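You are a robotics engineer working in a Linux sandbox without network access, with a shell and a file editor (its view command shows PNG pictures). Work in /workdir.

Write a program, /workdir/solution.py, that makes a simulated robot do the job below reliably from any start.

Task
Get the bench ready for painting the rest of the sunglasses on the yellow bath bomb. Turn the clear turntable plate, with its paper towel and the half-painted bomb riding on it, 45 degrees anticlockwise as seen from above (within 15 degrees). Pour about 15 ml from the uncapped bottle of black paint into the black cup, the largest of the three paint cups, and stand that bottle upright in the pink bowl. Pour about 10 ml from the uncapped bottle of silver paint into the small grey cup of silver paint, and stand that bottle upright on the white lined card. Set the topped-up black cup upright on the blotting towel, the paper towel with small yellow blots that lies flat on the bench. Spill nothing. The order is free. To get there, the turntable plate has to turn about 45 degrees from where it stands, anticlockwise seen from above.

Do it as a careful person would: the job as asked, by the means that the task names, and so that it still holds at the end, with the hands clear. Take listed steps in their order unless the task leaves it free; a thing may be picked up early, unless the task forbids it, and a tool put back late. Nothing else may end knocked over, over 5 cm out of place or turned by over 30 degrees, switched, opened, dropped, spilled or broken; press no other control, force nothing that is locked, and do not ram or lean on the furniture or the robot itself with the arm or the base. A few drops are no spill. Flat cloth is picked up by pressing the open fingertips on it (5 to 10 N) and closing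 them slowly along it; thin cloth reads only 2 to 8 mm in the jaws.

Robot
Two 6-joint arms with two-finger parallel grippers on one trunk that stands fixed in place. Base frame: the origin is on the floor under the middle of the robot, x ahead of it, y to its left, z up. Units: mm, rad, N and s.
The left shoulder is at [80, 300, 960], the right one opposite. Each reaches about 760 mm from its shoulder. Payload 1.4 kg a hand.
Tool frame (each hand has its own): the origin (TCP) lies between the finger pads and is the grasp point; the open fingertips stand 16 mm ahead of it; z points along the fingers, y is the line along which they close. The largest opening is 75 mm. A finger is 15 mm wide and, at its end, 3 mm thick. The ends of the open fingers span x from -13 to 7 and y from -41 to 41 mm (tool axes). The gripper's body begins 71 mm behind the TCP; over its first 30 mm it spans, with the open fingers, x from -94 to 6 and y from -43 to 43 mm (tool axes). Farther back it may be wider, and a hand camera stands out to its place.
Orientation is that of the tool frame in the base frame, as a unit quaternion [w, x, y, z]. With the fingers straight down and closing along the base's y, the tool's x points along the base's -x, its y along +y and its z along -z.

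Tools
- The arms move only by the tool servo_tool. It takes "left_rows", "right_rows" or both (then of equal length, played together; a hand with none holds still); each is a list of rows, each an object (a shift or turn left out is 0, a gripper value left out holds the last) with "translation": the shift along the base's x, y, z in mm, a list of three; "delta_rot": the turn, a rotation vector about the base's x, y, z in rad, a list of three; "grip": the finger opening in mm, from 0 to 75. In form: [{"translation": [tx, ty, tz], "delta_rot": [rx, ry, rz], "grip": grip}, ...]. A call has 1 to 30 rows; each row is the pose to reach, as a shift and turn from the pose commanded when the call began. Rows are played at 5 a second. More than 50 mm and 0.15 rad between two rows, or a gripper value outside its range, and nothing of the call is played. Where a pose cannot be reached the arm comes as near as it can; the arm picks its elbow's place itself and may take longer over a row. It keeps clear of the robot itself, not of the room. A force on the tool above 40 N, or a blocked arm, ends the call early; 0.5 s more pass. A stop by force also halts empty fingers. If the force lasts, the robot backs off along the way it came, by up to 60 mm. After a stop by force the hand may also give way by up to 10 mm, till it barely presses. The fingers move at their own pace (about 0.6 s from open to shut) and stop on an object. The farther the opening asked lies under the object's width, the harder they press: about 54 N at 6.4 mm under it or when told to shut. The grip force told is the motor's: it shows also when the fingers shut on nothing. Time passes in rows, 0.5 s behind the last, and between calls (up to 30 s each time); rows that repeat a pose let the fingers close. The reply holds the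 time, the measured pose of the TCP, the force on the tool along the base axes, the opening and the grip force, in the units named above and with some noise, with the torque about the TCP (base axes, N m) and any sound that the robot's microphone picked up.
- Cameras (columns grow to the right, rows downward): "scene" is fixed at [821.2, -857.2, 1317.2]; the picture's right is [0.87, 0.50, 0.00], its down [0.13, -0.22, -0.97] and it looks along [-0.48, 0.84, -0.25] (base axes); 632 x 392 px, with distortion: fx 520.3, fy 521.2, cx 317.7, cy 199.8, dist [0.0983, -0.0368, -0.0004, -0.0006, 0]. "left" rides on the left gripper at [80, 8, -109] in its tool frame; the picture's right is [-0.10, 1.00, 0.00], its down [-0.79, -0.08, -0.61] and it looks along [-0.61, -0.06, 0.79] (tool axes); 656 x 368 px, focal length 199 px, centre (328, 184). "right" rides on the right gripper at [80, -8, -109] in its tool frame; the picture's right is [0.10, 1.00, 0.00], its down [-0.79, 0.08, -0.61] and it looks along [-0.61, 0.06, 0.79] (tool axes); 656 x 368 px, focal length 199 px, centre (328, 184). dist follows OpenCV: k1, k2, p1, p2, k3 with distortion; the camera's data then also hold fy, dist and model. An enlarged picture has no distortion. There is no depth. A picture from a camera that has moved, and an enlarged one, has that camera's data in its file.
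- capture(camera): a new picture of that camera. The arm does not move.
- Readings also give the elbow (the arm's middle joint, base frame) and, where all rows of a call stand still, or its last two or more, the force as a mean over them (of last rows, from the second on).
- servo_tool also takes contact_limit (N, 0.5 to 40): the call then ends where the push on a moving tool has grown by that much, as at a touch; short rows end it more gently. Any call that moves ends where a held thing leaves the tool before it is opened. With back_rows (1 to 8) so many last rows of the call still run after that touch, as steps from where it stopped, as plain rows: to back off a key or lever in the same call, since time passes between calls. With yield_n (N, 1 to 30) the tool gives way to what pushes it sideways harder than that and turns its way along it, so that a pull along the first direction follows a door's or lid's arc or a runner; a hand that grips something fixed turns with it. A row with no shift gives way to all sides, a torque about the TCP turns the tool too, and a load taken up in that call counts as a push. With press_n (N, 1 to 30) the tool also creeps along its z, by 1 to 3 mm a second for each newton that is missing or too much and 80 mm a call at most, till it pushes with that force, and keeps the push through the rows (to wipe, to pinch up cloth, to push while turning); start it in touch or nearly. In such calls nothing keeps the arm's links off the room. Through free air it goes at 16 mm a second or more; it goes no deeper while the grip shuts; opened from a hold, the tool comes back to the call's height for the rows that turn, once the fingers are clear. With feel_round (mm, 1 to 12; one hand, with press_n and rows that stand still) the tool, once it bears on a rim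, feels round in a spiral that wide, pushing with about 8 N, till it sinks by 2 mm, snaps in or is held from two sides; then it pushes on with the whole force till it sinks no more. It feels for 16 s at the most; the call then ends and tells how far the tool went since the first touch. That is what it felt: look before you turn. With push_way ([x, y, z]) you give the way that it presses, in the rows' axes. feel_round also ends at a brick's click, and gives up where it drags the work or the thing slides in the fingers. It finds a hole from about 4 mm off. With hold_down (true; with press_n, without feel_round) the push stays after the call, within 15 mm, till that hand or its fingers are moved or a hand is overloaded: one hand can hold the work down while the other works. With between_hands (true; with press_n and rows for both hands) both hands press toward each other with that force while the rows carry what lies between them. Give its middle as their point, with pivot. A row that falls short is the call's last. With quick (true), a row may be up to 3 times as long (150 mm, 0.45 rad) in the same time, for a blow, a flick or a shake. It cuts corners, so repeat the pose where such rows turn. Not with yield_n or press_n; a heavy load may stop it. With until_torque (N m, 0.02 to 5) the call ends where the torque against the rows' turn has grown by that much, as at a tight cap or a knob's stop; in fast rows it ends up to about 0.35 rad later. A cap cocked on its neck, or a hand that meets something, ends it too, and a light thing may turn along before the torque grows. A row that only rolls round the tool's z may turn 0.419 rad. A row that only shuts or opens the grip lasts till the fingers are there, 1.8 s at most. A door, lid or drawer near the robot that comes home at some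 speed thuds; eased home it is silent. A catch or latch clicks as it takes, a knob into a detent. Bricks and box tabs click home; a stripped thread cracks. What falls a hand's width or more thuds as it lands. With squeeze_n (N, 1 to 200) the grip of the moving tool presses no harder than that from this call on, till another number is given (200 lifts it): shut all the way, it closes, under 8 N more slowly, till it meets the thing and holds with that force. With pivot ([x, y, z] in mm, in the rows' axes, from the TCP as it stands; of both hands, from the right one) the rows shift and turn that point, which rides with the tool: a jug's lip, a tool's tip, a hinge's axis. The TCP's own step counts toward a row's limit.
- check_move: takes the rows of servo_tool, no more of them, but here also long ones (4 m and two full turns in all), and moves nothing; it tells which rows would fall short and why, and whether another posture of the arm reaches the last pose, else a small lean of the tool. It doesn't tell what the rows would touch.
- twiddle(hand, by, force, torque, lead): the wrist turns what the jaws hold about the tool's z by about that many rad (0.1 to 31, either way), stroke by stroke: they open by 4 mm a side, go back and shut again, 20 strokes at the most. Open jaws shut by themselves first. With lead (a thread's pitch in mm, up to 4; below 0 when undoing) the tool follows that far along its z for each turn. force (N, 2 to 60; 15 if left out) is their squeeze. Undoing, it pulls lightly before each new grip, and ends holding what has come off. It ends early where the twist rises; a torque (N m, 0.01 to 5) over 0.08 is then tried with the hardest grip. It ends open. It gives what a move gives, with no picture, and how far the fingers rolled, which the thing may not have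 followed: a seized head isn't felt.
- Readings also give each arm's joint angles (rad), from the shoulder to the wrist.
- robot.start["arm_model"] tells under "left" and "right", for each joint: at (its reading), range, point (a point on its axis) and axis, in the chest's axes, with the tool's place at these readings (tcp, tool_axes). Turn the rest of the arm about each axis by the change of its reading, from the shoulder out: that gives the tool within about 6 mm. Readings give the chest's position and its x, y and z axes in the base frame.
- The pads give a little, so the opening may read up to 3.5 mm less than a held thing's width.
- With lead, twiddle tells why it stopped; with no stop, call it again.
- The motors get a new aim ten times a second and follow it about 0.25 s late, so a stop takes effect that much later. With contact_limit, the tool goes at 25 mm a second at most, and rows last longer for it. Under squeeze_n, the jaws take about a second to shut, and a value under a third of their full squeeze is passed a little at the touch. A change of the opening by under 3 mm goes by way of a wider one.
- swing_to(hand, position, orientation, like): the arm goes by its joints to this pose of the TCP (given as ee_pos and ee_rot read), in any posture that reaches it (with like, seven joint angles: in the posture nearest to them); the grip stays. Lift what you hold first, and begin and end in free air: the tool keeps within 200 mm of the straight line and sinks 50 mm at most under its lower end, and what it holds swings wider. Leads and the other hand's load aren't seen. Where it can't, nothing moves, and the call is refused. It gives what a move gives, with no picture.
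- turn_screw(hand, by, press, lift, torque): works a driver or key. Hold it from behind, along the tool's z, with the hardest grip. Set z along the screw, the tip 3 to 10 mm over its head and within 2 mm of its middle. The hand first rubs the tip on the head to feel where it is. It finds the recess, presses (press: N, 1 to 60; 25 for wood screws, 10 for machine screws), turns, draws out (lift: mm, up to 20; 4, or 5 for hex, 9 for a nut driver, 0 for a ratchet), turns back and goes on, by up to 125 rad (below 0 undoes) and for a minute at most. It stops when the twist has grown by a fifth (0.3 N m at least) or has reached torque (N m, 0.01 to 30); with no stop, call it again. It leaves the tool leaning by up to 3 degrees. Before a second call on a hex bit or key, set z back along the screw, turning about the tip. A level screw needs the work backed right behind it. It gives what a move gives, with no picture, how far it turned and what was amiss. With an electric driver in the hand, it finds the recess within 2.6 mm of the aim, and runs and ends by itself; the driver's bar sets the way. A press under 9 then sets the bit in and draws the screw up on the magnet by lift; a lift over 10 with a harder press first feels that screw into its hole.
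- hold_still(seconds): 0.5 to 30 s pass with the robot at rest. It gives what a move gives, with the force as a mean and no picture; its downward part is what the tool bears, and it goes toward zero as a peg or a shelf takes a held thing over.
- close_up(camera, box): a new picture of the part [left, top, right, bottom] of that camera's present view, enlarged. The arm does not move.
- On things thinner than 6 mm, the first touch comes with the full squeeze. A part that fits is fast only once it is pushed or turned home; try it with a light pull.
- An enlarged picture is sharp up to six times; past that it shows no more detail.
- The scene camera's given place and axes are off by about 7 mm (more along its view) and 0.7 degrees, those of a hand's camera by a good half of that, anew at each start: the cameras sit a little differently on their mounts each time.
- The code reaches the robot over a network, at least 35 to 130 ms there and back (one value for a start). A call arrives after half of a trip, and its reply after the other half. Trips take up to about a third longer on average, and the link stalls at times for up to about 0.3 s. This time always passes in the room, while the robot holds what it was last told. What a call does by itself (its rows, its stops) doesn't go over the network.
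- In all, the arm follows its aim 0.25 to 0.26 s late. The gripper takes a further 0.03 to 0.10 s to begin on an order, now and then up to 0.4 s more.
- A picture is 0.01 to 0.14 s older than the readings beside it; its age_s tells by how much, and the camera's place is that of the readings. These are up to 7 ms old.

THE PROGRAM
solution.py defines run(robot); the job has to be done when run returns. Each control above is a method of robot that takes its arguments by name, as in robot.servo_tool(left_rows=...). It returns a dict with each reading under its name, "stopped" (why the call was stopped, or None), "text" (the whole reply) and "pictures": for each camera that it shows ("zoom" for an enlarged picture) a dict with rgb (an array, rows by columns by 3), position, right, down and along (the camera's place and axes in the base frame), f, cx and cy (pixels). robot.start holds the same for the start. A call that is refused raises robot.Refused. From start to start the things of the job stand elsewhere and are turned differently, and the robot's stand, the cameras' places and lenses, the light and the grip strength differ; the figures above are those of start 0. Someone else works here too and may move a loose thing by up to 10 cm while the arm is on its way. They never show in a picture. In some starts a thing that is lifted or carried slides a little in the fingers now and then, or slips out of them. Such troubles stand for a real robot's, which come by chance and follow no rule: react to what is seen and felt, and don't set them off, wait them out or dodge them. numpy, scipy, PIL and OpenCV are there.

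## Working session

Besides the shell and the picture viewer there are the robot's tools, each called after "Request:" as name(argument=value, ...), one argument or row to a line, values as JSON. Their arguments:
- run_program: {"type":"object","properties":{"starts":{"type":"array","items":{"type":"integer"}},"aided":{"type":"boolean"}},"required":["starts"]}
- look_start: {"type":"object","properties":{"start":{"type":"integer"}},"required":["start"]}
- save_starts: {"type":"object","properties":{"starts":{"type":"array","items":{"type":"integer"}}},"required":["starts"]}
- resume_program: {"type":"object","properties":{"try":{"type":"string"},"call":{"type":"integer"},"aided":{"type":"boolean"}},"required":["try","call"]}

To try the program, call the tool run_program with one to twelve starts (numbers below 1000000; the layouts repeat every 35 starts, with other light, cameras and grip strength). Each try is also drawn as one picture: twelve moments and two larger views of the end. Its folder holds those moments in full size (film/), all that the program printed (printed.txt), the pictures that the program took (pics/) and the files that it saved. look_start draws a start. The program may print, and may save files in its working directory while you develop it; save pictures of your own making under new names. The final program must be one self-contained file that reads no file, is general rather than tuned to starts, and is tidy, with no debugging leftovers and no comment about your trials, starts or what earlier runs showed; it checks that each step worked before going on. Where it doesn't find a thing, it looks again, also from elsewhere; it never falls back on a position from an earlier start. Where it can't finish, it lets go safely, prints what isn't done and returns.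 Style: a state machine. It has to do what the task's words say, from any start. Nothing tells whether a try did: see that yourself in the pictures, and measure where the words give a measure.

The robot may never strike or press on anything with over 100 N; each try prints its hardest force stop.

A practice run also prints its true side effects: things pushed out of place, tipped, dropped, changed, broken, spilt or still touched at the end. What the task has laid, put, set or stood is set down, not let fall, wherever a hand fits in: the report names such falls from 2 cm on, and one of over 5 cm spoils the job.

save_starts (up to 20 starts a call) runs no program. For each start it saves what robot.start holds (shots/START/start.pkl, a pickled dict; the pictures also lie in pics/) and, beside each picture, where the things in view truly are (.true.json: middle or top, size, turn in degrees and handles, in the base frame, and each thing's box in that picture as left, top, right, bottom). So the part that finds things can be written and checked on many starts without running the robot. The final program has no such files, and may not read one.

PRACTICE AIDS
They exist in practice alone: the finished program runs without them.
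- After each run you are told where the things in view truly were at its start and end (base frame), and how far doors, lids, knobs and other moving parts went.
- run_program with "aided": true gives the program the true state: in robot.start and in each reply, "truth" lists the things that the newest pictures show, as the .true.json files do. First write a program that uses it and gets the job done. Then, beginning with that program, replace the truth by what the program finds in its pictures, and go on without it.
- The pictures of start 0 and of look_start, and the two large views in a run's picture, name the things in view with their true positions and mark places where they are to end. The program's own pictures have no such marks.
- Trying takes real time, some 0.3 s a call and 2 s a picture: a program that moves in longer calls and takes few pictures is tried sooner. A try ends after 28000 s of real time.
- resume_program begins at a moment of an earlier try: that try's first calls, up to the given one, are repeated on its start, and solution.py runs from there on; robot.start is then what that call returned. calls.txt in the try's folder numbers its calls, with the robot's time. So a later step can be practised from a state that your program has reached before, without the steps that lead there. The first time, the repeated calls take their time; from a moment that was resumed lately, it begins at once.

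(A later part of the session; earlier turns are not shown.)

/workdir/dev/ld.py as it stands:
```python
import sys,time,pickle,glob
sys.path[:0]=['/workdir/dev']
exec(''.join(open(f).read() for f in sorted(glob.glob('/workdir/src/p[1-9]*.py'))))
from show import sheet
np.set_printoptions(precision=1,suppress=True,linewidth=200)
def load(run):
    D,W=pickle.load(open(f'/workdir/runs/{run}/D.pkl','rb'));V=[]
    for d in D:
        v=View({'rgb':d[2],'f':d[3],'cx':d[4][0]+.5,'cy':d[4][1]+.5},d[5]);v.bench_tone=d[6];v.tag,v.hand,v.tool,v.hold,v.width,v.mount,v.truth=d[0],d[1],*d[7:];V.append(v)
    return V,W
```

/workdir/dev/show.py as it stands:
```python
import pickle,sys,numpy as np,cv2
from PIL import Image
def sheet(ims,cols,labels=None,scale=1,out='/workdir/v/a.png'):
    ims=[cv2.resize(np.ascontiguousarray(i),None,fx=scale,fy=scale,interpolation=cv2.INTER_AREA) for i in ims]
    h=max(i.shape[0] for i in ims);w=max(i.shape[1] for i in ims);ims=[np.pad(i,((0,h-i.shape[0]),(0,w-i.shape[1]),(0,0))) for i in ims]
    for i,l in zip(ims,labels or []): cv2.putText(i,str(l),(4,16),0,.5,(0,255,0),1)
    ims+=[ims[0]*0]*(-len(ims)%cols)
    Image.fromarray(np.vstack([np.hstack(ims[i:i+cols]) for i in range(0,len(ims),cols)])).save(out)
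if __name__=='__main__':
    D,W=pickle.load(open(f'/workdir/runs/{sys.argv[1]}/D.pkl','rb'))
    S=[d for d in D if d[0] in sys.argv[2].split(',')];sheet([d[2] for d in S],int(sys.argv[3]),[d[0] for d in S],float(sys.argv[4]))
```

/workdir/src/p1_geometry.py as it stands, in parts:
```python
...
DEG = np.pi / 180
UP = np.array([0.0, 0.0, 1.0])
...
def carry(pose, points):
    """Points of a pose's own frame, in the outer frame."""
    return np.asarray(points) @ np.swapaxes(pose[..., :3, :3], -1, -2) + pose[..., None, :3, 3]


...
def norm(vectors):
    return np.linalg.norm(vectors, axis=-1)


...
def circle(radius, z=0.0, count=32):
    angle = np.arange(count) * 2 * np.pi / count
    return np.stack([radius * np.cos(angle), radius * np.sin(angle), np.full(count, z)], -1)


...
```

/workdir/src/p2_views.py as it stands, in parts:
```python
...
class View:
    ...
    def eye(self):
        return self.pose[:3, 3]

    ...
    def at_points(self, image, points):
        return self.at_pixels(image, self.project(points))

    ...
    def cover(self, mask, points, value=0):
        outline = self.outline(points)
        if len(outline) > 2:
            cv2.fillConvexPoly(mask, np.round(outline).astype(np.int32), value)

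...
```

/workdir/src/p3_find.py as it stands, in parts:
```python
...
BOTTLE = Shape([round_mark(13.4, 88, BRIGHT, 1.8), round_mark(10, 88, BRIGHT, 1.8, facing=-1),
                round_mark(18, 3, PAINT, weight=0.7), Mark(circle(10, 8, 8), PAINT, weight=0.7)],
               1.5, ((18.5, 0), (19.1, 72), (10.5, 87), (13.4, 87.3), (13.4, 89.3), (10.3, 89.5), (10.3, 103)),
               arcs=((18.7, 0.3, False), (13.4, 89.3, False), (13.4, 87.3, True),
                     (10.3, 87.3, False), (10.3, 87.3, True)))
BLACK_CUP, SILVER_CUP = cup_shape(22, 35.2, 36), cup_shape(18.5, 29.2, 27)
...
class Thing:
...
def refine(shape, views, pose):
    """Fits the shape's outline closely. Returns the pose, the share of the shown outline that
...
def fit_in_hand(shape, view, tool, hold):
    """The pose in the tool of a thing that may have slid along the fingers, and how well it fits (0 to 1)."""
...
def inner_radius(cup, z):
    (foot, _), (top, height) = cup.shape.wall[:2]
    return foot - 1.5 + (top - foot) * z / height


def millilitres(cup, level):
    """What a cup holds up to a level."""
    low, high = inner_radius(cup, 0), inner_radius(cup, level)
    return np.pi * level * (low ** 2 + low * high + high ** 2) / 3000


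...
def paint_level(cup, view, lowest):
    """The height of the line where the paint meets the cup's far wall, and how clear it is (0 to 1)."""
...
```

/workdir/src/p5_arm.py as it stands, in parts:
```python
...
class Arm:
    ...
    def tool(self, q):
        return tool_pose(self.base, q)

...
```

Request:
run_program(
  starts=[2,18,17],
  aided=true,
)

```text
start 2: the program ran to its end; ended at 170 s after 100 calls; force stops 0; side effects: black bottle is still touched; picture: runs/007_start2/film.png
truly, at the start (base frame, mm): turntable plate middle [772.0, -29.0, 916.0], turned to 0.0 degrees (shut 0.0, open 360.0); black paint bottle middle [549.0, 286.0, 951.0], turned 48.0 degrees; black paint cup middle [499.0, 50.0, 918.0], turned 88.0 degrees; pink weighing bowl middle [396.0, 184.0, 926.0], turned -20.0 degrees; silver paint bottle middle [522.0, -216.0, 951.0], turned 4.0 degrees; silver paint cup middle [410.0, 35.0, 914.0], turned -50.0 degrees; batch card middle [421.0, -123.0, 901.0], turned -86.0 degrees; blotting paper towel middle [719.0, 149.0, 900.0], its own corners [[605.0, 225.0, 900.0], [605.0, 75.0, 900.0], [833.0, 74.0, 900.0], [833.0, 224.0, 900.0]], 100% lying open; lid middle [500.0, 360.0, 907.0], turned -90.0 degrees; lid middle [500.0, -320.0, 907.0], turned -90.0 degrees; stirring stick middle [670.0, 265.0, 901.0], turned -12.0 degrees; blue mould plunger middle [640.0, -445.0, 932.0], turned -90.0 degrees; unpainted bath bomb middle [670.0, 485.0, 935.0], turned -145.0 degrees; mint green paintbrush middle [637.0, 55.0, 904.0], turned -12.0 degrees
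truly, at the end (base frame, mm): turntable plate middle [772.0, -29.0, 916.0], turned to 0.0 degrees (shut 0.0, open 360.0); black paint bottle middle [504.0, 71.0, 994.0], turned -18.0 degrees; black paint cup middle [499.0, 50.0, 918.0], turned 88.0 degrees; pink weighing bowl middle [396.0, 184.0, 926.0], turned -20.0 degrees; silver paint bottle middle [522.0, -216.0, 951.0], turned 4.0 degrees; silver paint cup middle [410.0, 35.0, 914.0], turned -50.0 degrees; batch card middle [421.0, -123.0, 901.0], turned -86.0 degrees; blotting paper towel middle [719.0, 149.0, 900.0], its own corners [[605.0, 225.0, 900.0], [605.0, 75.0, 900.0], [833.0, 74.0, 900.0], [833.0, 224.0, 900.0]], 100% lying open; mint green paintbrush middle [637.0, 55.0, 904.0], turned -12.0 degrees; stirring stick middle [670.0, 265.0, 901.0], turned -12.0 degrees; half-painted bath bomb middle [766.0, -28.0, 936.0], turned -90.0 degrees; sprayed paper towel middle [762.0, -32.0, 918.0], its own corners [[652.0, -21.0, 915.0], [726.0, -136.0, 915.0], [872.0, -43.0, 918.0], [798.0, 73.0, 919.0]], 100% lying open; turntable middle [772.0, -29.0, 905.0], turned -59.0 degrees; lid middle [500.0, 360.0, 907.0], turned -90.0 degrees; lid middle [500.0, -320.0, 907.0], turned -90.0 degrees; brown paint cup middle [822.0, 183.0, 914.0], turned -90.0 degrees
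truly, parts that move: turntable plate turns from 0 (shut) to 360 (open) degrees: 0 at the start, 0 to 0 on the way, 0 at the end
turntable [780. -24.] 0.72
blotting towel [724. 152.] 0.73
pink bowl [399. 189.] 0.82
card [ 428. -124.] 0.88
black cup [504.  52.] 0.7
silver cup [416.  36.] 0.57
black bottle [554. 290.] 0.65
silver bottle [ 530. -214.] 0.62
lid [ 508. -320.] 0.92
other lid [502. 365.] 0.9
0 left 30 60.0 [250.  20.]
lookouts 83
-> 70 79.5
-> 80 83.9
t80z clock 87.4 tilt 79.98 true 79 level 10.5 clear 0.89 ml -0.0
-> 81 89.0
t81z clock 92.6 tilt 80.70 true 80 level 10.5 clear 0.88 ml -0.0
-> 81.7 94.2
t81.7z clock 97.8 tilt 81.66 true 81 level 10.5 clear 0.87 ml -0.0
-> 82.4 99.4
t82.4z clock 102.9 tilt 82.31 true 82 level 10.5 clear 0.84 ml -0.0
-> 83.1 104.6
t83.1z clock 108.1 tilt 83.07 true 82 level 10.9 clear 0.82 ml 0.7
-> 83.8 109.8
t83.8z clock 113.3 tilt 83.82 true 83 level 12.3 clear 0.81 ml 3.3
t83.8z clock 116.9 tilt 83.82 true 83 level 12.3 clear 0.80 ml 3.3
t83.8z clock 123.5 tilt 83.82 true 83 level 12.3 clear 0.78 ml 3.3
-> 84.5 125.5
t84.5z clock 129.0 tilt 84.37 true 84 level 13.1 clear 0.75 ml 4.9
-> 85.2 130.6
t85.2z clock 134.2 tilt 84.99 true 84 level 13.2 clear 0.73 ml 5.1
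-> 86 135.8
t86z clock 139.3 tilt 85.83 true 85 level 13.5 clear 0.72 ml 5.6
-> 87 140.9
t87z clock 144.5 tilt 86.63 true 86 level 14.8 clear 0.64 ml 8.2
t87z clock 151.1 tilt 86.60 true 86 level 15.5 clear 0.67 ml 9.7
-> 88 153.1
t88z clock 156.6 tilt 88.10 true 87 level 18.7 clear 0.56 ml 16.5
t88z clock 163.2 tilt 88.10 true 87 level 18.7 clear 0.56 ml 16.5
backz clock 169.7 tilt 1.31 true 2 level 16.4 clear 0.74 ml 11.5
real s 421 cpu 18

start 18: the program ran to its end; ended at 181 s after 107 calls; force stops 0; side effects: silver bottle is still touched; picture: runs/007_start18/film.png
truly, at the start (base frame, mm): turntable plate middle [772.0, 21.0, 916.0], turned to 0.0 degrees (shut 0.0, open 360.0); black paint bottle middle [485.0, 353.0, 951.0], turned 44.0 degrees; black paint cup middle [490.0, 105.0, 918.0], turned 174.0 degrees; pink weighing bowl middle [359.0, 221.0, 926.0], turned 50.0 degrees; silver paint bottle middle [545.0, -36.0, 951.0], turned 48.0 degrees; silver paint cup middle [460.0, -30.0, 914.0], turned -169.0 degrees; batch card middle [398.0, -134.0, 901.0], turned -70.0 degrees; blotting paper towel middle [719.0, 199.0, 900.0], its own corners [[605.0, 275.0, 900.0], [605.0, 125.0, 900.0], [833.0, 124.0, 900.0], [833.0, 274.0, 900.0]], 100% lying open; lid middle [500.0, 410.0, 907.0], turned -90.0 degrees; lid middle [500.0, -270.0, 907.0], turned -90.0 degrees; stirring stick middle [670.0, 315.0, 901.0], turned -12.0 degrees; mint green paintbrush middle [637.0, 105.0, 904.0], turned -12.0 degrees; blue mould plunger middle [640.0, -395.0, 932.0], turned -90.0 degrees; unpainted bath bomb middle [670.0, 535.0, 935.0], turned -145.0 degrees
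truly, at the end (base frame, mm): turntable plate middle [772.0, 21.0, 916.0], turned to 0.0 degrees (shut 0.0, open 360.0); black paint bottle middle [485.0, 353.0, 951.0], turned 44.0 degrees; black paint cup middle [490.0, 105.0, 918.0], turned 174.0 degrees; pink weighing bowl middle [359.0, 221.0, 926.0], turned 50.0 degrees; silver paint bottle middle [444.0, -43.0, 983.0], turned 98.0 degrees; silver paint cup middle [460.0, -30.0, 914.0], turned -169.0 degrees; batch card middle [398.0, -134.0, 901.0], turned -70.0 degrees; blotting paper towel middle [719.0, 199.0, 900.0], its own corners [[605.0, 275.0, 900.0], [605.0, 125.0, 900.0], [833.0, 124.0, 900.0], [833.0, 274.0, 900.0]], 100% lying open; lid middle [500.0, -270.0, 907.0], turned -90.0 degrees; blue mould sleeve middle [700.0, -290.0, 937.0], turned -90.0 degrees; blue mould plunger middle [640.0, -395.0, 932.0], turned -90.0 degrees; mint green paintbrush middle [637.0, 105.0, 904.0], turned -12.0 degrees; sprayed paper towel middle [762.0, 18.0, 918.0], its own corners [[652.0, 29.0, 915.0], [726.0, -86.0, 915.0], [872.0, 7.0, 918.0], [798.0, 123.0, 919.0]], 100% lying open; half-painted bath bomb middle [766.0, 22.0, 936.0], turned -90.0 degrees; turntable middle [772.0, 21.0, 905.0], turned -59.0 degrees; steel mixing bowl middle [810.0, -440.0, 941.0], turned -90.0 degrees
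truly, parts that move: turntable plate turns from 0 (shut) to 360 (open) degrees: 0 at the start, 0 to 0 on the way, 0 at the end; kitchen scale tare button slides from 0 (shut) to 2 (open) mm: -0 at the start, -0 to -0 on the way, -0 at the end
turntable [768.  32.] 0.75
blotting towel [708. 208.] 0.71
pink bowl [348. 225.] 0.76
card [ 396. -132.] 0.88
black cup [484. 110.] 0.7
silver cup [454. -26.] 0.58
black bottle [540. -30.] 0.61
silver bottle [474. 360.] 0.61
lid [ 500. -268.] 0.92
other lid [488. 418.] 0.76
1 left 26 60.0 [ 40. 340.]
lookouts 19
-> 70 76.5
-> 80 81.8
t80z clock 85.3 tilt 79.30 true 80 level 8.5 clear 0.70 ml -1.0
-> 81 87.0
t81z clock 90.5 tilt 80.19 true 81 level 8.3 clear 0.70 ml -1.3
-> 82 92.2
t82z clock 95.7 tilt 81.43 true 82 level 8.3 clear 0.69 ml -1.3
-> 83 97.3
t83z clock 100.9 tilt 82.35 true 83 level 9.5 clear 0.64 ml 0.3
-> 84 102.5
t84z clock 104.1 tilt 83.01 true 84 level 9.2 clear 0.24 ml -0.1
t84z clock 105.7 tilt 83.01 true 84 level 9.5 clear 0.24 ml 0.3
t84z clock 108.3 tilt 83.01 true 84 level 10.6 clear 0.63 ml 1.7
t84z clock 112.0 tilt 83.01 true 84 level 10.6 clear 0.63 ml 1.7
t84z clock 118.6 tilt 83.01 true 84 level 10.5 clear 0.62 ml 1.6
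-> 60 122.1
t60z clock 125.7 tilt 60.45 true 61 level 10.5 clear 0.53 ml 1.6
-> 84 128.9
t84z clock 134.4 tilt 83.55 true 84 level 11.8 clear 0.63 ml 3.4
-> 60 137.7
-> 85 140.8
t85z clock 143.4 tilt 84.16 true 85 level 12.0 clear 0.61 ml 3.6
t85z clock 149.0 tilt 84.16 true 85 level 12.0 clear 0.60 ml 3.6
-> 60 152.6
-> 86 155.9
t86z clock 157.5 tilt 85.43 true 86 level 11.4 clear 0.21 ml 2.8
t86z clock 159.1 tilt 85.39 true 86 level 8.3 clear 0.25 ml -1.3
t86z clock 161.7 tilt 85.39 true 86 level 15.2 clear 0.64 ml 8.4
t86z clock 167.3 tilt 85.39 true 86 level 15.2 clear 0.64 ml 8.4
-> 87 169.3
t87z clock 174.8 tilt 86.34 true 87 level 16.0 clear 0.63 ml 9.7
backz clock 181.1 tilt 1.16 true 2 level 8.3 clear 0.40 ml -1.3
real s 478 cpu 19

start 17: the program ran to its end; ended at 146 s after 92 calls; force stops 0; side effects: black bottle is still touched; picture: runs/007_start17/film.png
truly, at the start (base frame, mm): turntable plate middle [772.0, 171.0, 916.0], turned to 0.0 degrees (shut 0.0, open 360.0); black paint bottle middle [485.0, 390.0, 951.0], turned -23.0 degrees; black paint cup middle [391.0, 253.0, 918.0], turned 32.0 degrees; pink weighing bowl middle [356.0, 427.0, 926.0], turned 116.0 degrees; silver paint bottle middle [518.0, -63.0, 951.0], turned 51.0 degrees; silver paint cup middle [494.0, 101.0, 914.0], turned 60.0 degrees; batch card middle [367.0, 142.0, 901.0], turned -15.0 degrees; blotting paper towel middle [719.0, 349.0, 900.0], its own corners [[605.0, 425.0, 900.0], [605.0, 275.0, 900.0], [833.0, 274.0, 900.0], [833.0, 424.0, 900.0]], 100% lying open; lid middle [500.0, 560.0, 907.0], turned -90.0 degrees; mint green paintbrush middle [637.0, 255.0, 904.0], turned -12.0 degrees; lid middle [500.0, -120.0, 907.0], turned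 -90.0 degrees
truly, at the end (base frame, mm): turntable plate middle [772.0, 171.0, 916.0], turned to 0.0 degrees (shut 0.0, open 360.0); black paint bottle middle [383.0, 233.0, 1006.0], turned 2.0 degrees; black paint cup middle [391.0, 253.0, 918.0], turned 32.0 degrees; pink weighing bowl middle [356.0, 427.0, 926.0], turned 116.0 degrees; silver paint bottle middle [518.0, -63.0, 951.0], turned 51.0 degrees; silver paint cup middle [494.0, 101.0, 914.0], turned 60.0 degrees; batch card middle [367.0, 142.0, 901.0], turned -15.0 degrees; blotting paper towel middle [719.0, 349.0, 900.0], its own corners [[605.0, 425.0, 900.0], [605.0, 275.0, 900.0], [833.0, 274.0, 900.0], [833.0, 424.0, 900.0]], 100% lying open; mint green paintbrush middle [637.0, 255.0, 904.0], turned -12.0 degrees; lid middle [500.0, -120.0, 907.0], turned -90.0 degrees; lid middle [500.0, 560.0, 907.0], turned -90.0 degrees; blue mould sleeve middle [700.0, -140.0, 937.0], turned -90.0 degrees; half-painted bath bomb middle [766.0, 172.0, 936.0], turned -90.0 degrees; sprayed paper towel middle [762.0, 168.0, 918.0], its own corners [[652.0, 179.0, 915.0], [726.0, 64.0, 915.0], [872.0, 157.0, 918.0], [798.0, 273.0, 919.0]], 100% lying open; stirring stick middle [670.0, 465.0, 901.0], turned -12.0 degrees; turntable middle [772.0, 171.0, 905.0], turned -59.0 degrees
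truly, parts that move: turntable plate turns from 0 (shut) to 360 (open) degrees: 0 at the start, 0 to 0 on the way, 0 at the end; kitchen scale tare button slides from 0 (shut) to 2 (open) mm: -0 at the start, -0 to -0 on the way, -0 at the end
turntable [776. 164.] 0.77
blotting towel [724. 344.] 0.72
pink bowl [357. 426.] 0.79
card [364. 140.] 0.88
black cup [392. 252.] 0.68
silver cup [494.  98.] 0.61
black bottle [516. -68.] 0.64
silver bottle [488. 388.] 0.6
lid [505. 560.] 0.91
other lid [ 498. -125.] 0.88
2 left 26 60.0 [ 70. 340.]
lookouts 7
-> 70 79.0
-> 86 82.8
t86z clock 83.9 tilt 85.68 true 86 level 11.9 clear 0.79 ml 2.8
t86z clock 85.0 tilt 85.68 true 86 level 12.6 clear 0.77 ml 4.1
t86z clock 86.1 tilt 85.68 true 86 level 12.9 clear 0.78 ml 4.7
t86z clock 87.7 tilt 85.68 true 86 level 13.6 clear 0.88 ml 6.0
t86z clock 89.3 tilt 85.68 true 86 level 13.5 clear 0.88 ml 5.8
t86z clock 91.9 tilt 85.66 true 86 level 13.3 clear 0.88 ml 5.4
t86z clock 95.5 tilt 85.75 true 86 level 13.2 clear 0.88 ml 5.2
t86z clock 102.2 tilt 85.75 true 86 level 12.9 clear 0.88 ml 4.7
-> 60 105.9
t60z clock 108.4 tilt 60.20 true 61 level 13.1 clear 0.79 ml 5.0
-> 86.5 111.8
t86.5z clock 114.4 tilt 85.90 true 86 level 13.1 clear 0.77 ml 5.0
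t86.5z clock 120.0 tilt 85.86 true 86 level 13.6 clear 0.88 ml 6.0
-> 60 123.4
-> 87.5 126.8
t87.5z clock 129.3 tilt 86.96 true 87 level 14.0 clear 0.89 ml 6.8
t87.5z clock 134.9 tilt 86.91 true 87 level 13.9 clear 0.88 ml 6.6
-> 60 138.6
t60z clock 141.2 tilt 60.44 true 60 level 14.1 clear 0.76 ml 7.0
backz clock 146.0 tilt 0.82 true 1 level 14.0 clear 0.77 ml 6.8
real s 352 cpu 17
```

```bash
cd /workdir; cat > dev/u1.py <<'EOF'
exec(open('/workdir/dev/ld.py').read())
ims=[];L=[]
def unwrap(v,cup):
    c=cup.place;az=np.arctan2(*(c-v.eye)[1::-1])+np.linspace(-90,90,151)*DEG
    z=np.arange(0,36,.25)[::-1];r=inner_radius(cup,z)
    P=c+np.stack([r[:,None]*np.cos(az),r[:,None]*np.sin(az),z[:,None]+0*az],-1)
    im=np.clip(v.at_points(v.rgb,P)*1.6,0,255).astype('u1');im[3::20,:6]=255,0,0;return im
if __name__=='__main__':
  for run,n,sh in (('007_start2','black cup',BLACK_CUP),('007_start18','silver cup',SILVER_CUP),('007_start17','black cup',BLACK_CUP)):
    V,W=load(run);cup=Thing('',sh,refine(sh,[V[1]],W[n])[0])
    for v in [v for v in V if v.tag[0] in 'tb']:
        ims.append(unwrap(v,cup));L.append(v.tag)
  sheet(ims,10,L)
EOF
python3 dev/u1.py
```

```text
(no output)
```

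View /workdir/v/a.png

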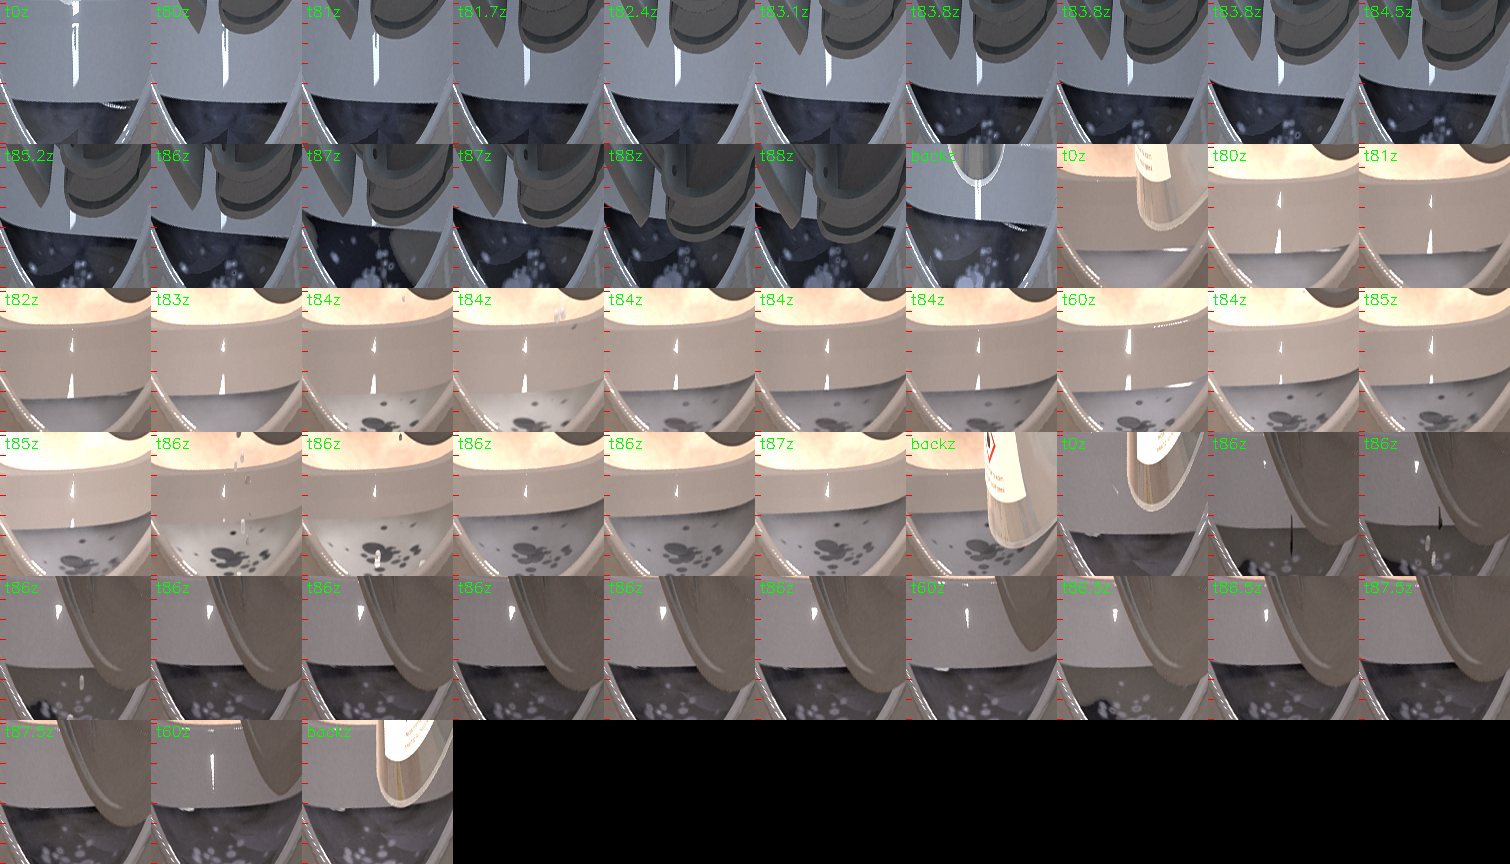

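```bash
cd /workdir; cat > dev/u2.py <<'EOF'
exec(open('/workdir/dev/ld.py').read())
ims=[]
for run,n,sh in (('007_start2','black cup',BLACK_CUP),('007_start18','silver cup',SILVER_CUP),('007_start17','black cup',BLACK_CUP)):
    V,W=load(run);cup=Thing('',sh,refine(sh,[V[1]],W[n])[0]);r=V[1];l0=paint_level(cup,r,4)[0]
    m=np.zeros(r.free.shape,np.uint8);r.cover(m,carry(cup.pose,np.r_[circle(sh.radius+4,sh.height),circle(sh.radius+5,0)]),1);m2=m*0+1
    d=cup.place-r.eye;d[2]=0;d/=norm(d);r.cover(m2,carry(cup.pose,np.r_[circle(sh.radius+9,sh.height)+14*d,circle(sh.radius+9,sh.height)+60*d]),0);m*=m2
    w=np.eye(2,3,dtype='f4');o=[]
    for v in [v for v in V if v.tag[0] in 'tb']:
        _,w=cv2.findTransformECC(v.tones[...,0].copy(),r.tones[...,0].copy(),w,cv2.MOTION_TRANSLATION,(3,100,1e-5),m,5)
        v.centre=v.centre-w[:,2];l,e=paint_level(cup,v,l0-1);o.append('%s %.1f(%.1f)'%(v.tag,millilitres(cup,l)-millilitres(cup,l0),e))
    print(run,'l0',l0,'l',l,'drift px',w[:,2],' '.join(o))
    own=[v for v in V if v.tag=='own'];ims+=[own[0].rgb,own[-1].rgb,V[-1].rgb]
    v=V[-1];h,f=fit_in_hand(BOTTLE,v,v.tool,v.hold);z=np.arange(20,50,.1);b=v.tool@h;d=b[:3,3]-v.eye;d[2]=0;d/=norm(d);t=np.cross(d,UP)
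    for s in (-17,-16,-8,0,8,16,17):
        g=v.at_points(v.tones,(carry(b,z[:,None]*UP)+s*t)[None])[0,:,0];print('%.1f'%z[ndimage.gaussian_filter1d(g,3,order=1).argmax()],end=' ')
    print()
    L=pickle.load(open(f'/workdir/runs/{run}/log.pkl','rb'));print([x[2]['right_ee_pos'] for x in L[48::8] if 'right_ee_pos' in x[2]])
sheet(ims,3,scale=.8)
EOF
python3 dev/u2.py
```

```text
007_start2 l0 10.500000000000007 l 16.99999999999998 drift px [3.2 5.1] t0z -0.2(0.9) t80z -0.0(0.9) t81z -0.0(0.9) t81.7z -0.0(0.9) t82.4z 0.2(0.9) t83.1z 0.7(0.9) t83.8z 3.5(0.9) t83.8z 3.5(0.9) t83.8z 3.5(0.9) t84.5z 5.2(0.9) t85.2z 5.4(0.9) t86z 6.2(0.9) t87z 9.2(0.9) t87z 10.5(0.9) t88z 11.5(0.7) t88z 11.1(0.6) backz 12.8(0.9)
38.9 29.2 28.3 28.2 28.4 29.3 29.5 
[[471.1, -170.9, 1174.7], [471.2, -170.7, 1174.4], [471.4, -170.5, 1174.4], [471.5, -170.4, 1174.2], [471.6, -170.2, 1174.1]]
007_start18 l0 9.300000000000004 l 8.3 drift px [-7.2  5.6] t0z -0.0(0.6) t80z 0.3(0.7) t81z 0.4(0.7) t82z 0.4(0.7) t83z 1.8(0.7) t84z 1.8(0.2) t84z 2.4(0.2) t84z 3.6(0.7) t84z 3.6(0.7) t84z 3.8(0.7) t60z 3.5(0.6) t84z 6.0(0.7) t85z 6.2(0.7) t85z 6.2(0.7) t86z -1.3(0.3) t86z -1.3(0.3) t86z 11.4(0.7) t86z 11.4(0.7) t87z 12.8(0.7) backz -1.3(0.4)
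30.4 30.3 49.4 49.2 49.3 26.0 47.6 
[[553.7, -219.7, 1070.0], [554.1, -219.6, 1070.2], [555.1, -218.2, 1070.0]]
007_start17 l0 10.400000000000006 l 16.899999999999977 drift px [-9.9  1.6] t0z -0.0(0.9) t86z 5.2(0.6) t86z 6.8(0.6) t86z 7.6(0.6) t86z 9.0(0.7) t86z 9.0(0.7) t86z 9.0(0.7) t86z 9.2(0.6) t86z 9.2(0.6) t60z 9.2(0.9) t86.5z 10.2(0.6) t86.5z 11.9(0.7) t87.5z 12.8(0.7) t87.5z 12.8(0.7) t60z 12.8(0.9) backz 12.8(0.9)
31.0 31.1 34.9 40.8 41.8 40.2 28.2 
[[508.4, 63.2, 1199.5], [508.3, 63.5, 1199.7], [508.4, 64.3, 1200.1]]
```

View /workdir/v/a.png

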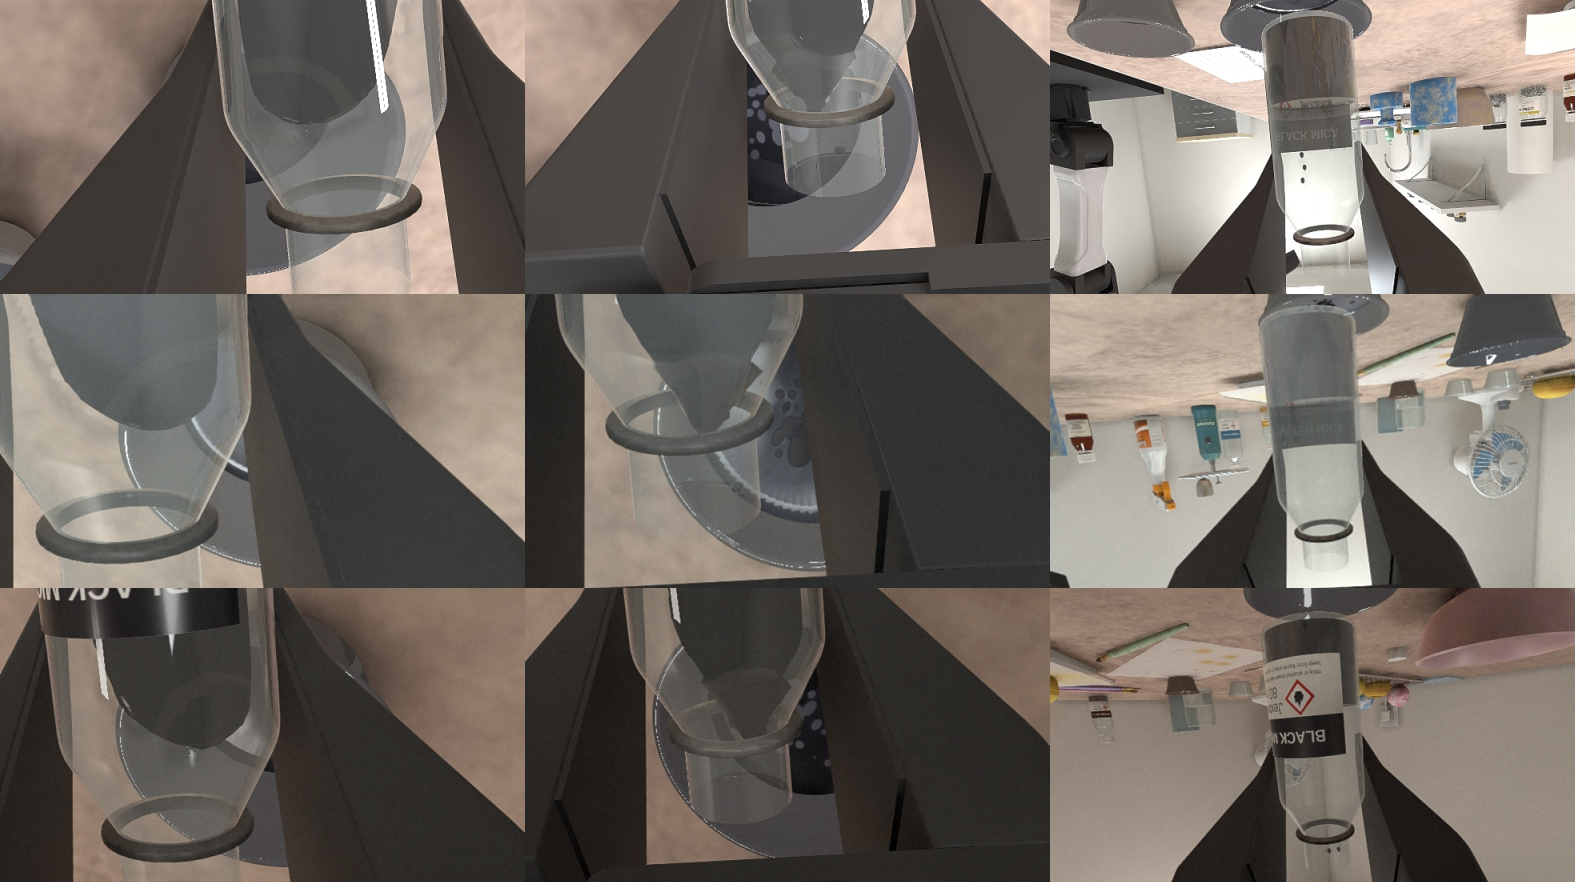

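```bash
cd /workdir && ls src dev runs && wc -l src/* && cat build.sh && cat src/p1_geometry.py
```

```text
dev:
G.pkl
V0.pkl
cal.pkl
ex1.py
ex2.py
ex3.py
ex4.py
ex5.py
f1.py
f2.py
f3.py
g1.py
g2.py
g3.py
g4.py
h1.py
kin.py
kin0.py
ld.py
o1.py
o2.py
o3.py
pl1.py
pl2.py
pl3.py
pl4.py
rec.py
reg.py
replay.py
s1.py
show.py
sv1.pkl
sv10.pkl
sv21.pkl
sv28.pkl
sv4.pkl
sv8.pkl
tips.py
tools_truth.py
u1.py
u2.py

runs:
003_start0
004_start0
005_start1
005_start10
005_start21
005_start28
005_start4
005_start8
006_start0
007_start17
007_start18
007_start2

src:
p1_geometry.py
p2_views.py
p3_find.py
p4_plan.py
p5_arm.py
p6_eyes.py
  212 src/p1_geometry.py
  222 src/p2_views.py
  288 src/p3_find.py
  223 src/p4_plan.py
  197 src/p5_arm.py
   99 src/p6_eyes.py
 1241 total
#!/bin/bash
# ./build.sh [extra dev files...]  -> solution.py ; no args = final build
cd /workdir; cat src/p[1-9]*.py "$@" > solution.py; python3 -m py_compile solution.py && wc -l solution.py; rm -rf __pycache__
"""Gets the bench ready for painting: two pours, two bottles and a cup put away, one plate turned.

The mottled bench top is mapped first. Every later picture is placed on that map, which tells
where its camera, and so the hand, truly is. A state machine then works through the job.
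"""
import functools
import itertools
from dataclasses import dataclass

import cv2
import numpy as np
from scipy import ndimage
from scipy.optimize import least_squares
from scipy.spatial.transform import Rotation

BENCH = 900.0
OPEN = 75.0
HANDS = {"left": 1.0, "right": -1.0}
DEG = np.pi / 180
UP = np.array([0.0, 0.0, 1.0])


class Trouble(Exception):
    """A step could not be carried out."""


class Moved(Trouble):
    """Something no longer stands where the plan took it to be."""


# ---------------------------------------------------------------- poses

def turn(axis, angle):
    """Poses (4 x 4) that turn about the x, y or z axis."""
    angle = np.asarray(angle, float)
    i, j = {"x": (1, 2), "y": (2, 0), "z": (0, 1)}[axis]
    out = np.tile(np.eye(4), angle.shape + (1, 1))
    out[..., i, i] = out[..., j, j] = np.cos(angle)
    out[..., j, i] = np.sin(angle)
    out[..., i, j] = -np.sin(angle)
    return out


def shift(x, y, z):
    """Poses (4 x 4) that shift."""
    way = np.stack(np.broadcast_arrays(x, y, z), -1)
    out = np.tile(np.eye(4), way.shape[:-1] + (1, 1))
    out[..., :3, 3] = way
    return out


def carry(pose, points):
    """Points of a pose's own frame, in the outer frame."""
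    return np.asarray(points) @ np.swapaxes(pose[..., :3, :3], -1, -2) + pose[..., None, :3, 3]


def nudge(pose, step):
    """The pose after a shift and a turn about its own origin, both in the outer axes."""
    out = pose.copy()
    out[:3, :3] = Rotation.from_rotvec(step[3:]).as_matrix() @ pose[:3, :3]
    out[:3, 3] += step[:3]
    return out


def step_between(a, b):
    """The nudge that takes pose a to pose b."""
    spin = Rotation.from_matrix(b[..., :3, :3] @ np.swapaxes(a[..., :3, :3], -1, -2))
    return np.concatenate([b[..., :3, 3] - a[..., :3, 3], spin.as_rotvec()], -1)


def straight(*poses, spacing=6.0):
    """Closely spaced poses along straight lines through the given ones."""
    out = [poses[0]]
    for a, b in zip(poses, poses[1:]):
        step = step_between(a, b)
        count = int(max(norm(step[:3]), 150 * norm(step[3:])) / spacing) + 1
        out += [nudge(a, step * (k + 1) / count) for k in range(count)]
    return np.array(out)


def norm(vectors):
    return np.linalg.norm(vectors, axis=-1)


def lean(pose):
    """The angle between a pose's z axis and the vertical."""
    return np.arccos(np.clip(pose[..., 2, 2], -1, 1))


def yaw(pose):
    return np.arctan2(pose[1, 0], pose[0, 0])


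def levelled(poses):
    """The poses turned the shortest way, about their origins, till their z axes point up."""
    axis = np.cross(poses[..., :3, 2], UP)
    spin = Rotation.from_rotvec(axis * (lean(poses) / (norm(axis) + 1e-12))[..., None])
    out = poses.copy()
    out[..., :3, :3] = spin.as_matrix() @ poses[..., :3, :3]
    return out


def wrapped(angle, period=2 * np.pi):
    return (angle + period / 2) % period - period / 2


def circle(radius, z=0.0, count=32):
    angle = np.arange(count) * 2 * np.pi / count
    return np.stack([radius * np.cos(angle), radius * np.sin(angle), np.full(count, z)], -1)


def combinations(*axes):
    """One flat array for each axis, together running through all their combinations."""
    return [a.ravel() for a in np.meshgrid(*axes, indexing="ij")]


# ---------------------------------------------------------------- the arm's build

UPPER_ARM, FOREARM, WRIST_LINK = 264.0, (245.0, 60.0), 74.0
FINGERS_DOWN = np.diag([-1.0, 1.0, -1.0, 1.0])
WRIST_TO_TCP = np.array([44.0, 0.0, 166.3])
JOINT_LOW = np.array([-1.6, -1.0, -1.12, -3.1, -1.536, -2.059])
JOINT_HIGH = np.array([1.6, 2.059, 1.48, -0.035, 1.536, 2.059])


def joints_of(hand, reply):
    """Six joint angles, zero with the forearm level and the fingers down, alike for both arms."""
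    q, side = reply[hand + "_joint angles"], HANDS[hand]
    return np.array([-side * q[0], q[1], q[3] - np.pi / 2, q[4] - np.pi / 2,
                     side * (q[5] - np.pi / 2), side * q[6]])


def links(base, q):
    """The poses of upper arm, forearm, wrist and tool, for an arm that stands on the pose base."""
    q = np.moveaxis(np.asarray(q, float), -1, 0)
    upper = base @ turn("z", q[0]) @ shift(20, 0, 0) @ turn("y", q[1])
    fore = upper @ shift(0, 0, UPPER_ARM) @ turn("y", q[2])
    wrist = fore @ shift(FOREARM[0], 0, FOREARM[1]) @ turn("y", q[3]) @ shift(0, 0, -WRIST_LINK)
    tool = wrist @ turn("x", q[4]) @ turn("z", q[5]) @ (FINGERS_DOWN @ shift(*WRIST_TO_TCP))
    return upper, fore, wrist, tool


def tool_pose(base, q):
    return links(base, q)[3]


def solve_joints(base, pose):
    """Joint angles for tool poses. Out of reach, the elbow comes out beyond its limit."""
    pose = np.linalg.inv(base) @ pose
    wrist = pose[..., :3, 3] - pose[..., :3, :3] @ WRIST_TO_TCP
    heading = np.arctan2(wrist[..., 1], wrist[..., 0])
    m = turn("z", -heading) @ pose @ FINGERS_DOWN
    pitch = np.arctan2(m[..., 0, 2], m[..., 2, 2])
    out = norm(wrist[..., :2]) - 20 + WRIST_LINK * np.sin(pitch)
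    up = wrist[..., 2] + WRIST_LINK * np.cos(pitch)
    span = np.hypot(out, up)
    cosine = (UPPER_ARM ** 2 + span ** 2 - np.hypot(*FOREARM) ** 2) / (2 * UPPER_ARM * span)
    shoulder = np.arctan2(out, up) - np.arccos(np.clip(cosine, -1, 1))
    fore = np.arctan2(out - UPPER_ARM * np.sin(shoulder),
                      up - UPPER_ARM * np.cos(shoulder)) - np.arctan2(*FOREARM)
    return np.stack([heading, shoulder, fore - shoulder, pitch - fore,
                     -np.arcsin(np.clip(m[..., 1, 2], -1, 1)),
                     np.arctan2(m[..., 1, 0], m[..., 1, 1])], -1)


def joint_room(q):
    """How far the joints are from their nearest limit."""
    return np.minimum(q - JOINT_LOW, JOINT_HIGH - q).min(-1)


def joint_line(*postures, spacing=0.025):
    """Closely spaced postures along straight lines through the given ones."""
    out = [np.array(postures[:1], float)]
    for a, b in zip(postures, postures[1:]):
        count = int(np.abs(np.subtract(b, a) * [1, 1, 1, 0.6, 0.5, 0.4]).max() / spacing) + 2
        out.append(np.linspace(a, b, count)[1:])
    return np.concatenate(out)


# Bodies are sets of balls, each a row of x, y, z and radius.
FINGER = np.array([(x, thick / 2, z, thick / 2)
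                   for z, back, front, thick in [(14, -4, 5, 4), (7, -11, 5, 5), (0, -19, 5, 6),
                                                 (-9, -27, 4, 8), (-19, -34, 2, 12),
                                                 (-31, -42, 0, 16), (-44, -55, -2, 22),
                                                 (-58, -83, -3, 26)]
                   for x in np.linspace(back, front, int((front - back) / max(9, thick)) + 2)])
PALM = np.array([(x, y, -73, 14) for x in (-83, -57, -31, -5) for y in (-32, -11, 11, 32)], float)
BARREL = np.array([(-44, 0, z, 31) for z in (-100, -125, -150, -175)] + [(-83, 0, -97, 16)], float)
ARM_LINKS = [np.array([(0, 0, z, 45) for z in range(66, 265, 66)], float),
             np.array([(x, 0, 58, 40) for x in range(0, 246, 49)], float),
             np.array([(45, 0, 0, 34), (70, 0, 0, 36), (60, 0, 25, 32)], float)]


def carry_balls(pose, balls):
    centres = carry(pose, balls[:, :3])
    return np.concatenate([centres, np.broadcast_to(balls[:, 3:], centres.shape[:-1] + (1,))], -1)


def finger_balls(opening):
    return [(FINGER + [0, opening / 2, 0, 0]) * [1, side, 1, 1] for side in (1, -1)]


def arm_parts(base, q, opening, mount):
    """The arm as a list of convex parts. The last two are the camera's stalk and the camera."""
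    camera = mount[:3, 3] - 13 * mount[:3, 2]
    stalk = np.c_[np.linspace([-10, 0, camera[2]], camera, 6)[:-1], np.full(5, 8.0)]
    *arm, tool = links(base, q)
    gripper = finger_balls(opening) + [PALM, BARREL, stalk, np.r_[camera, 19.0][None]]
    return ([carry_balls(pose, part) for pose, part in zip(arm, ARM_LINKS)]
            + [carry_balls(tool, part) for part in gripper])
```

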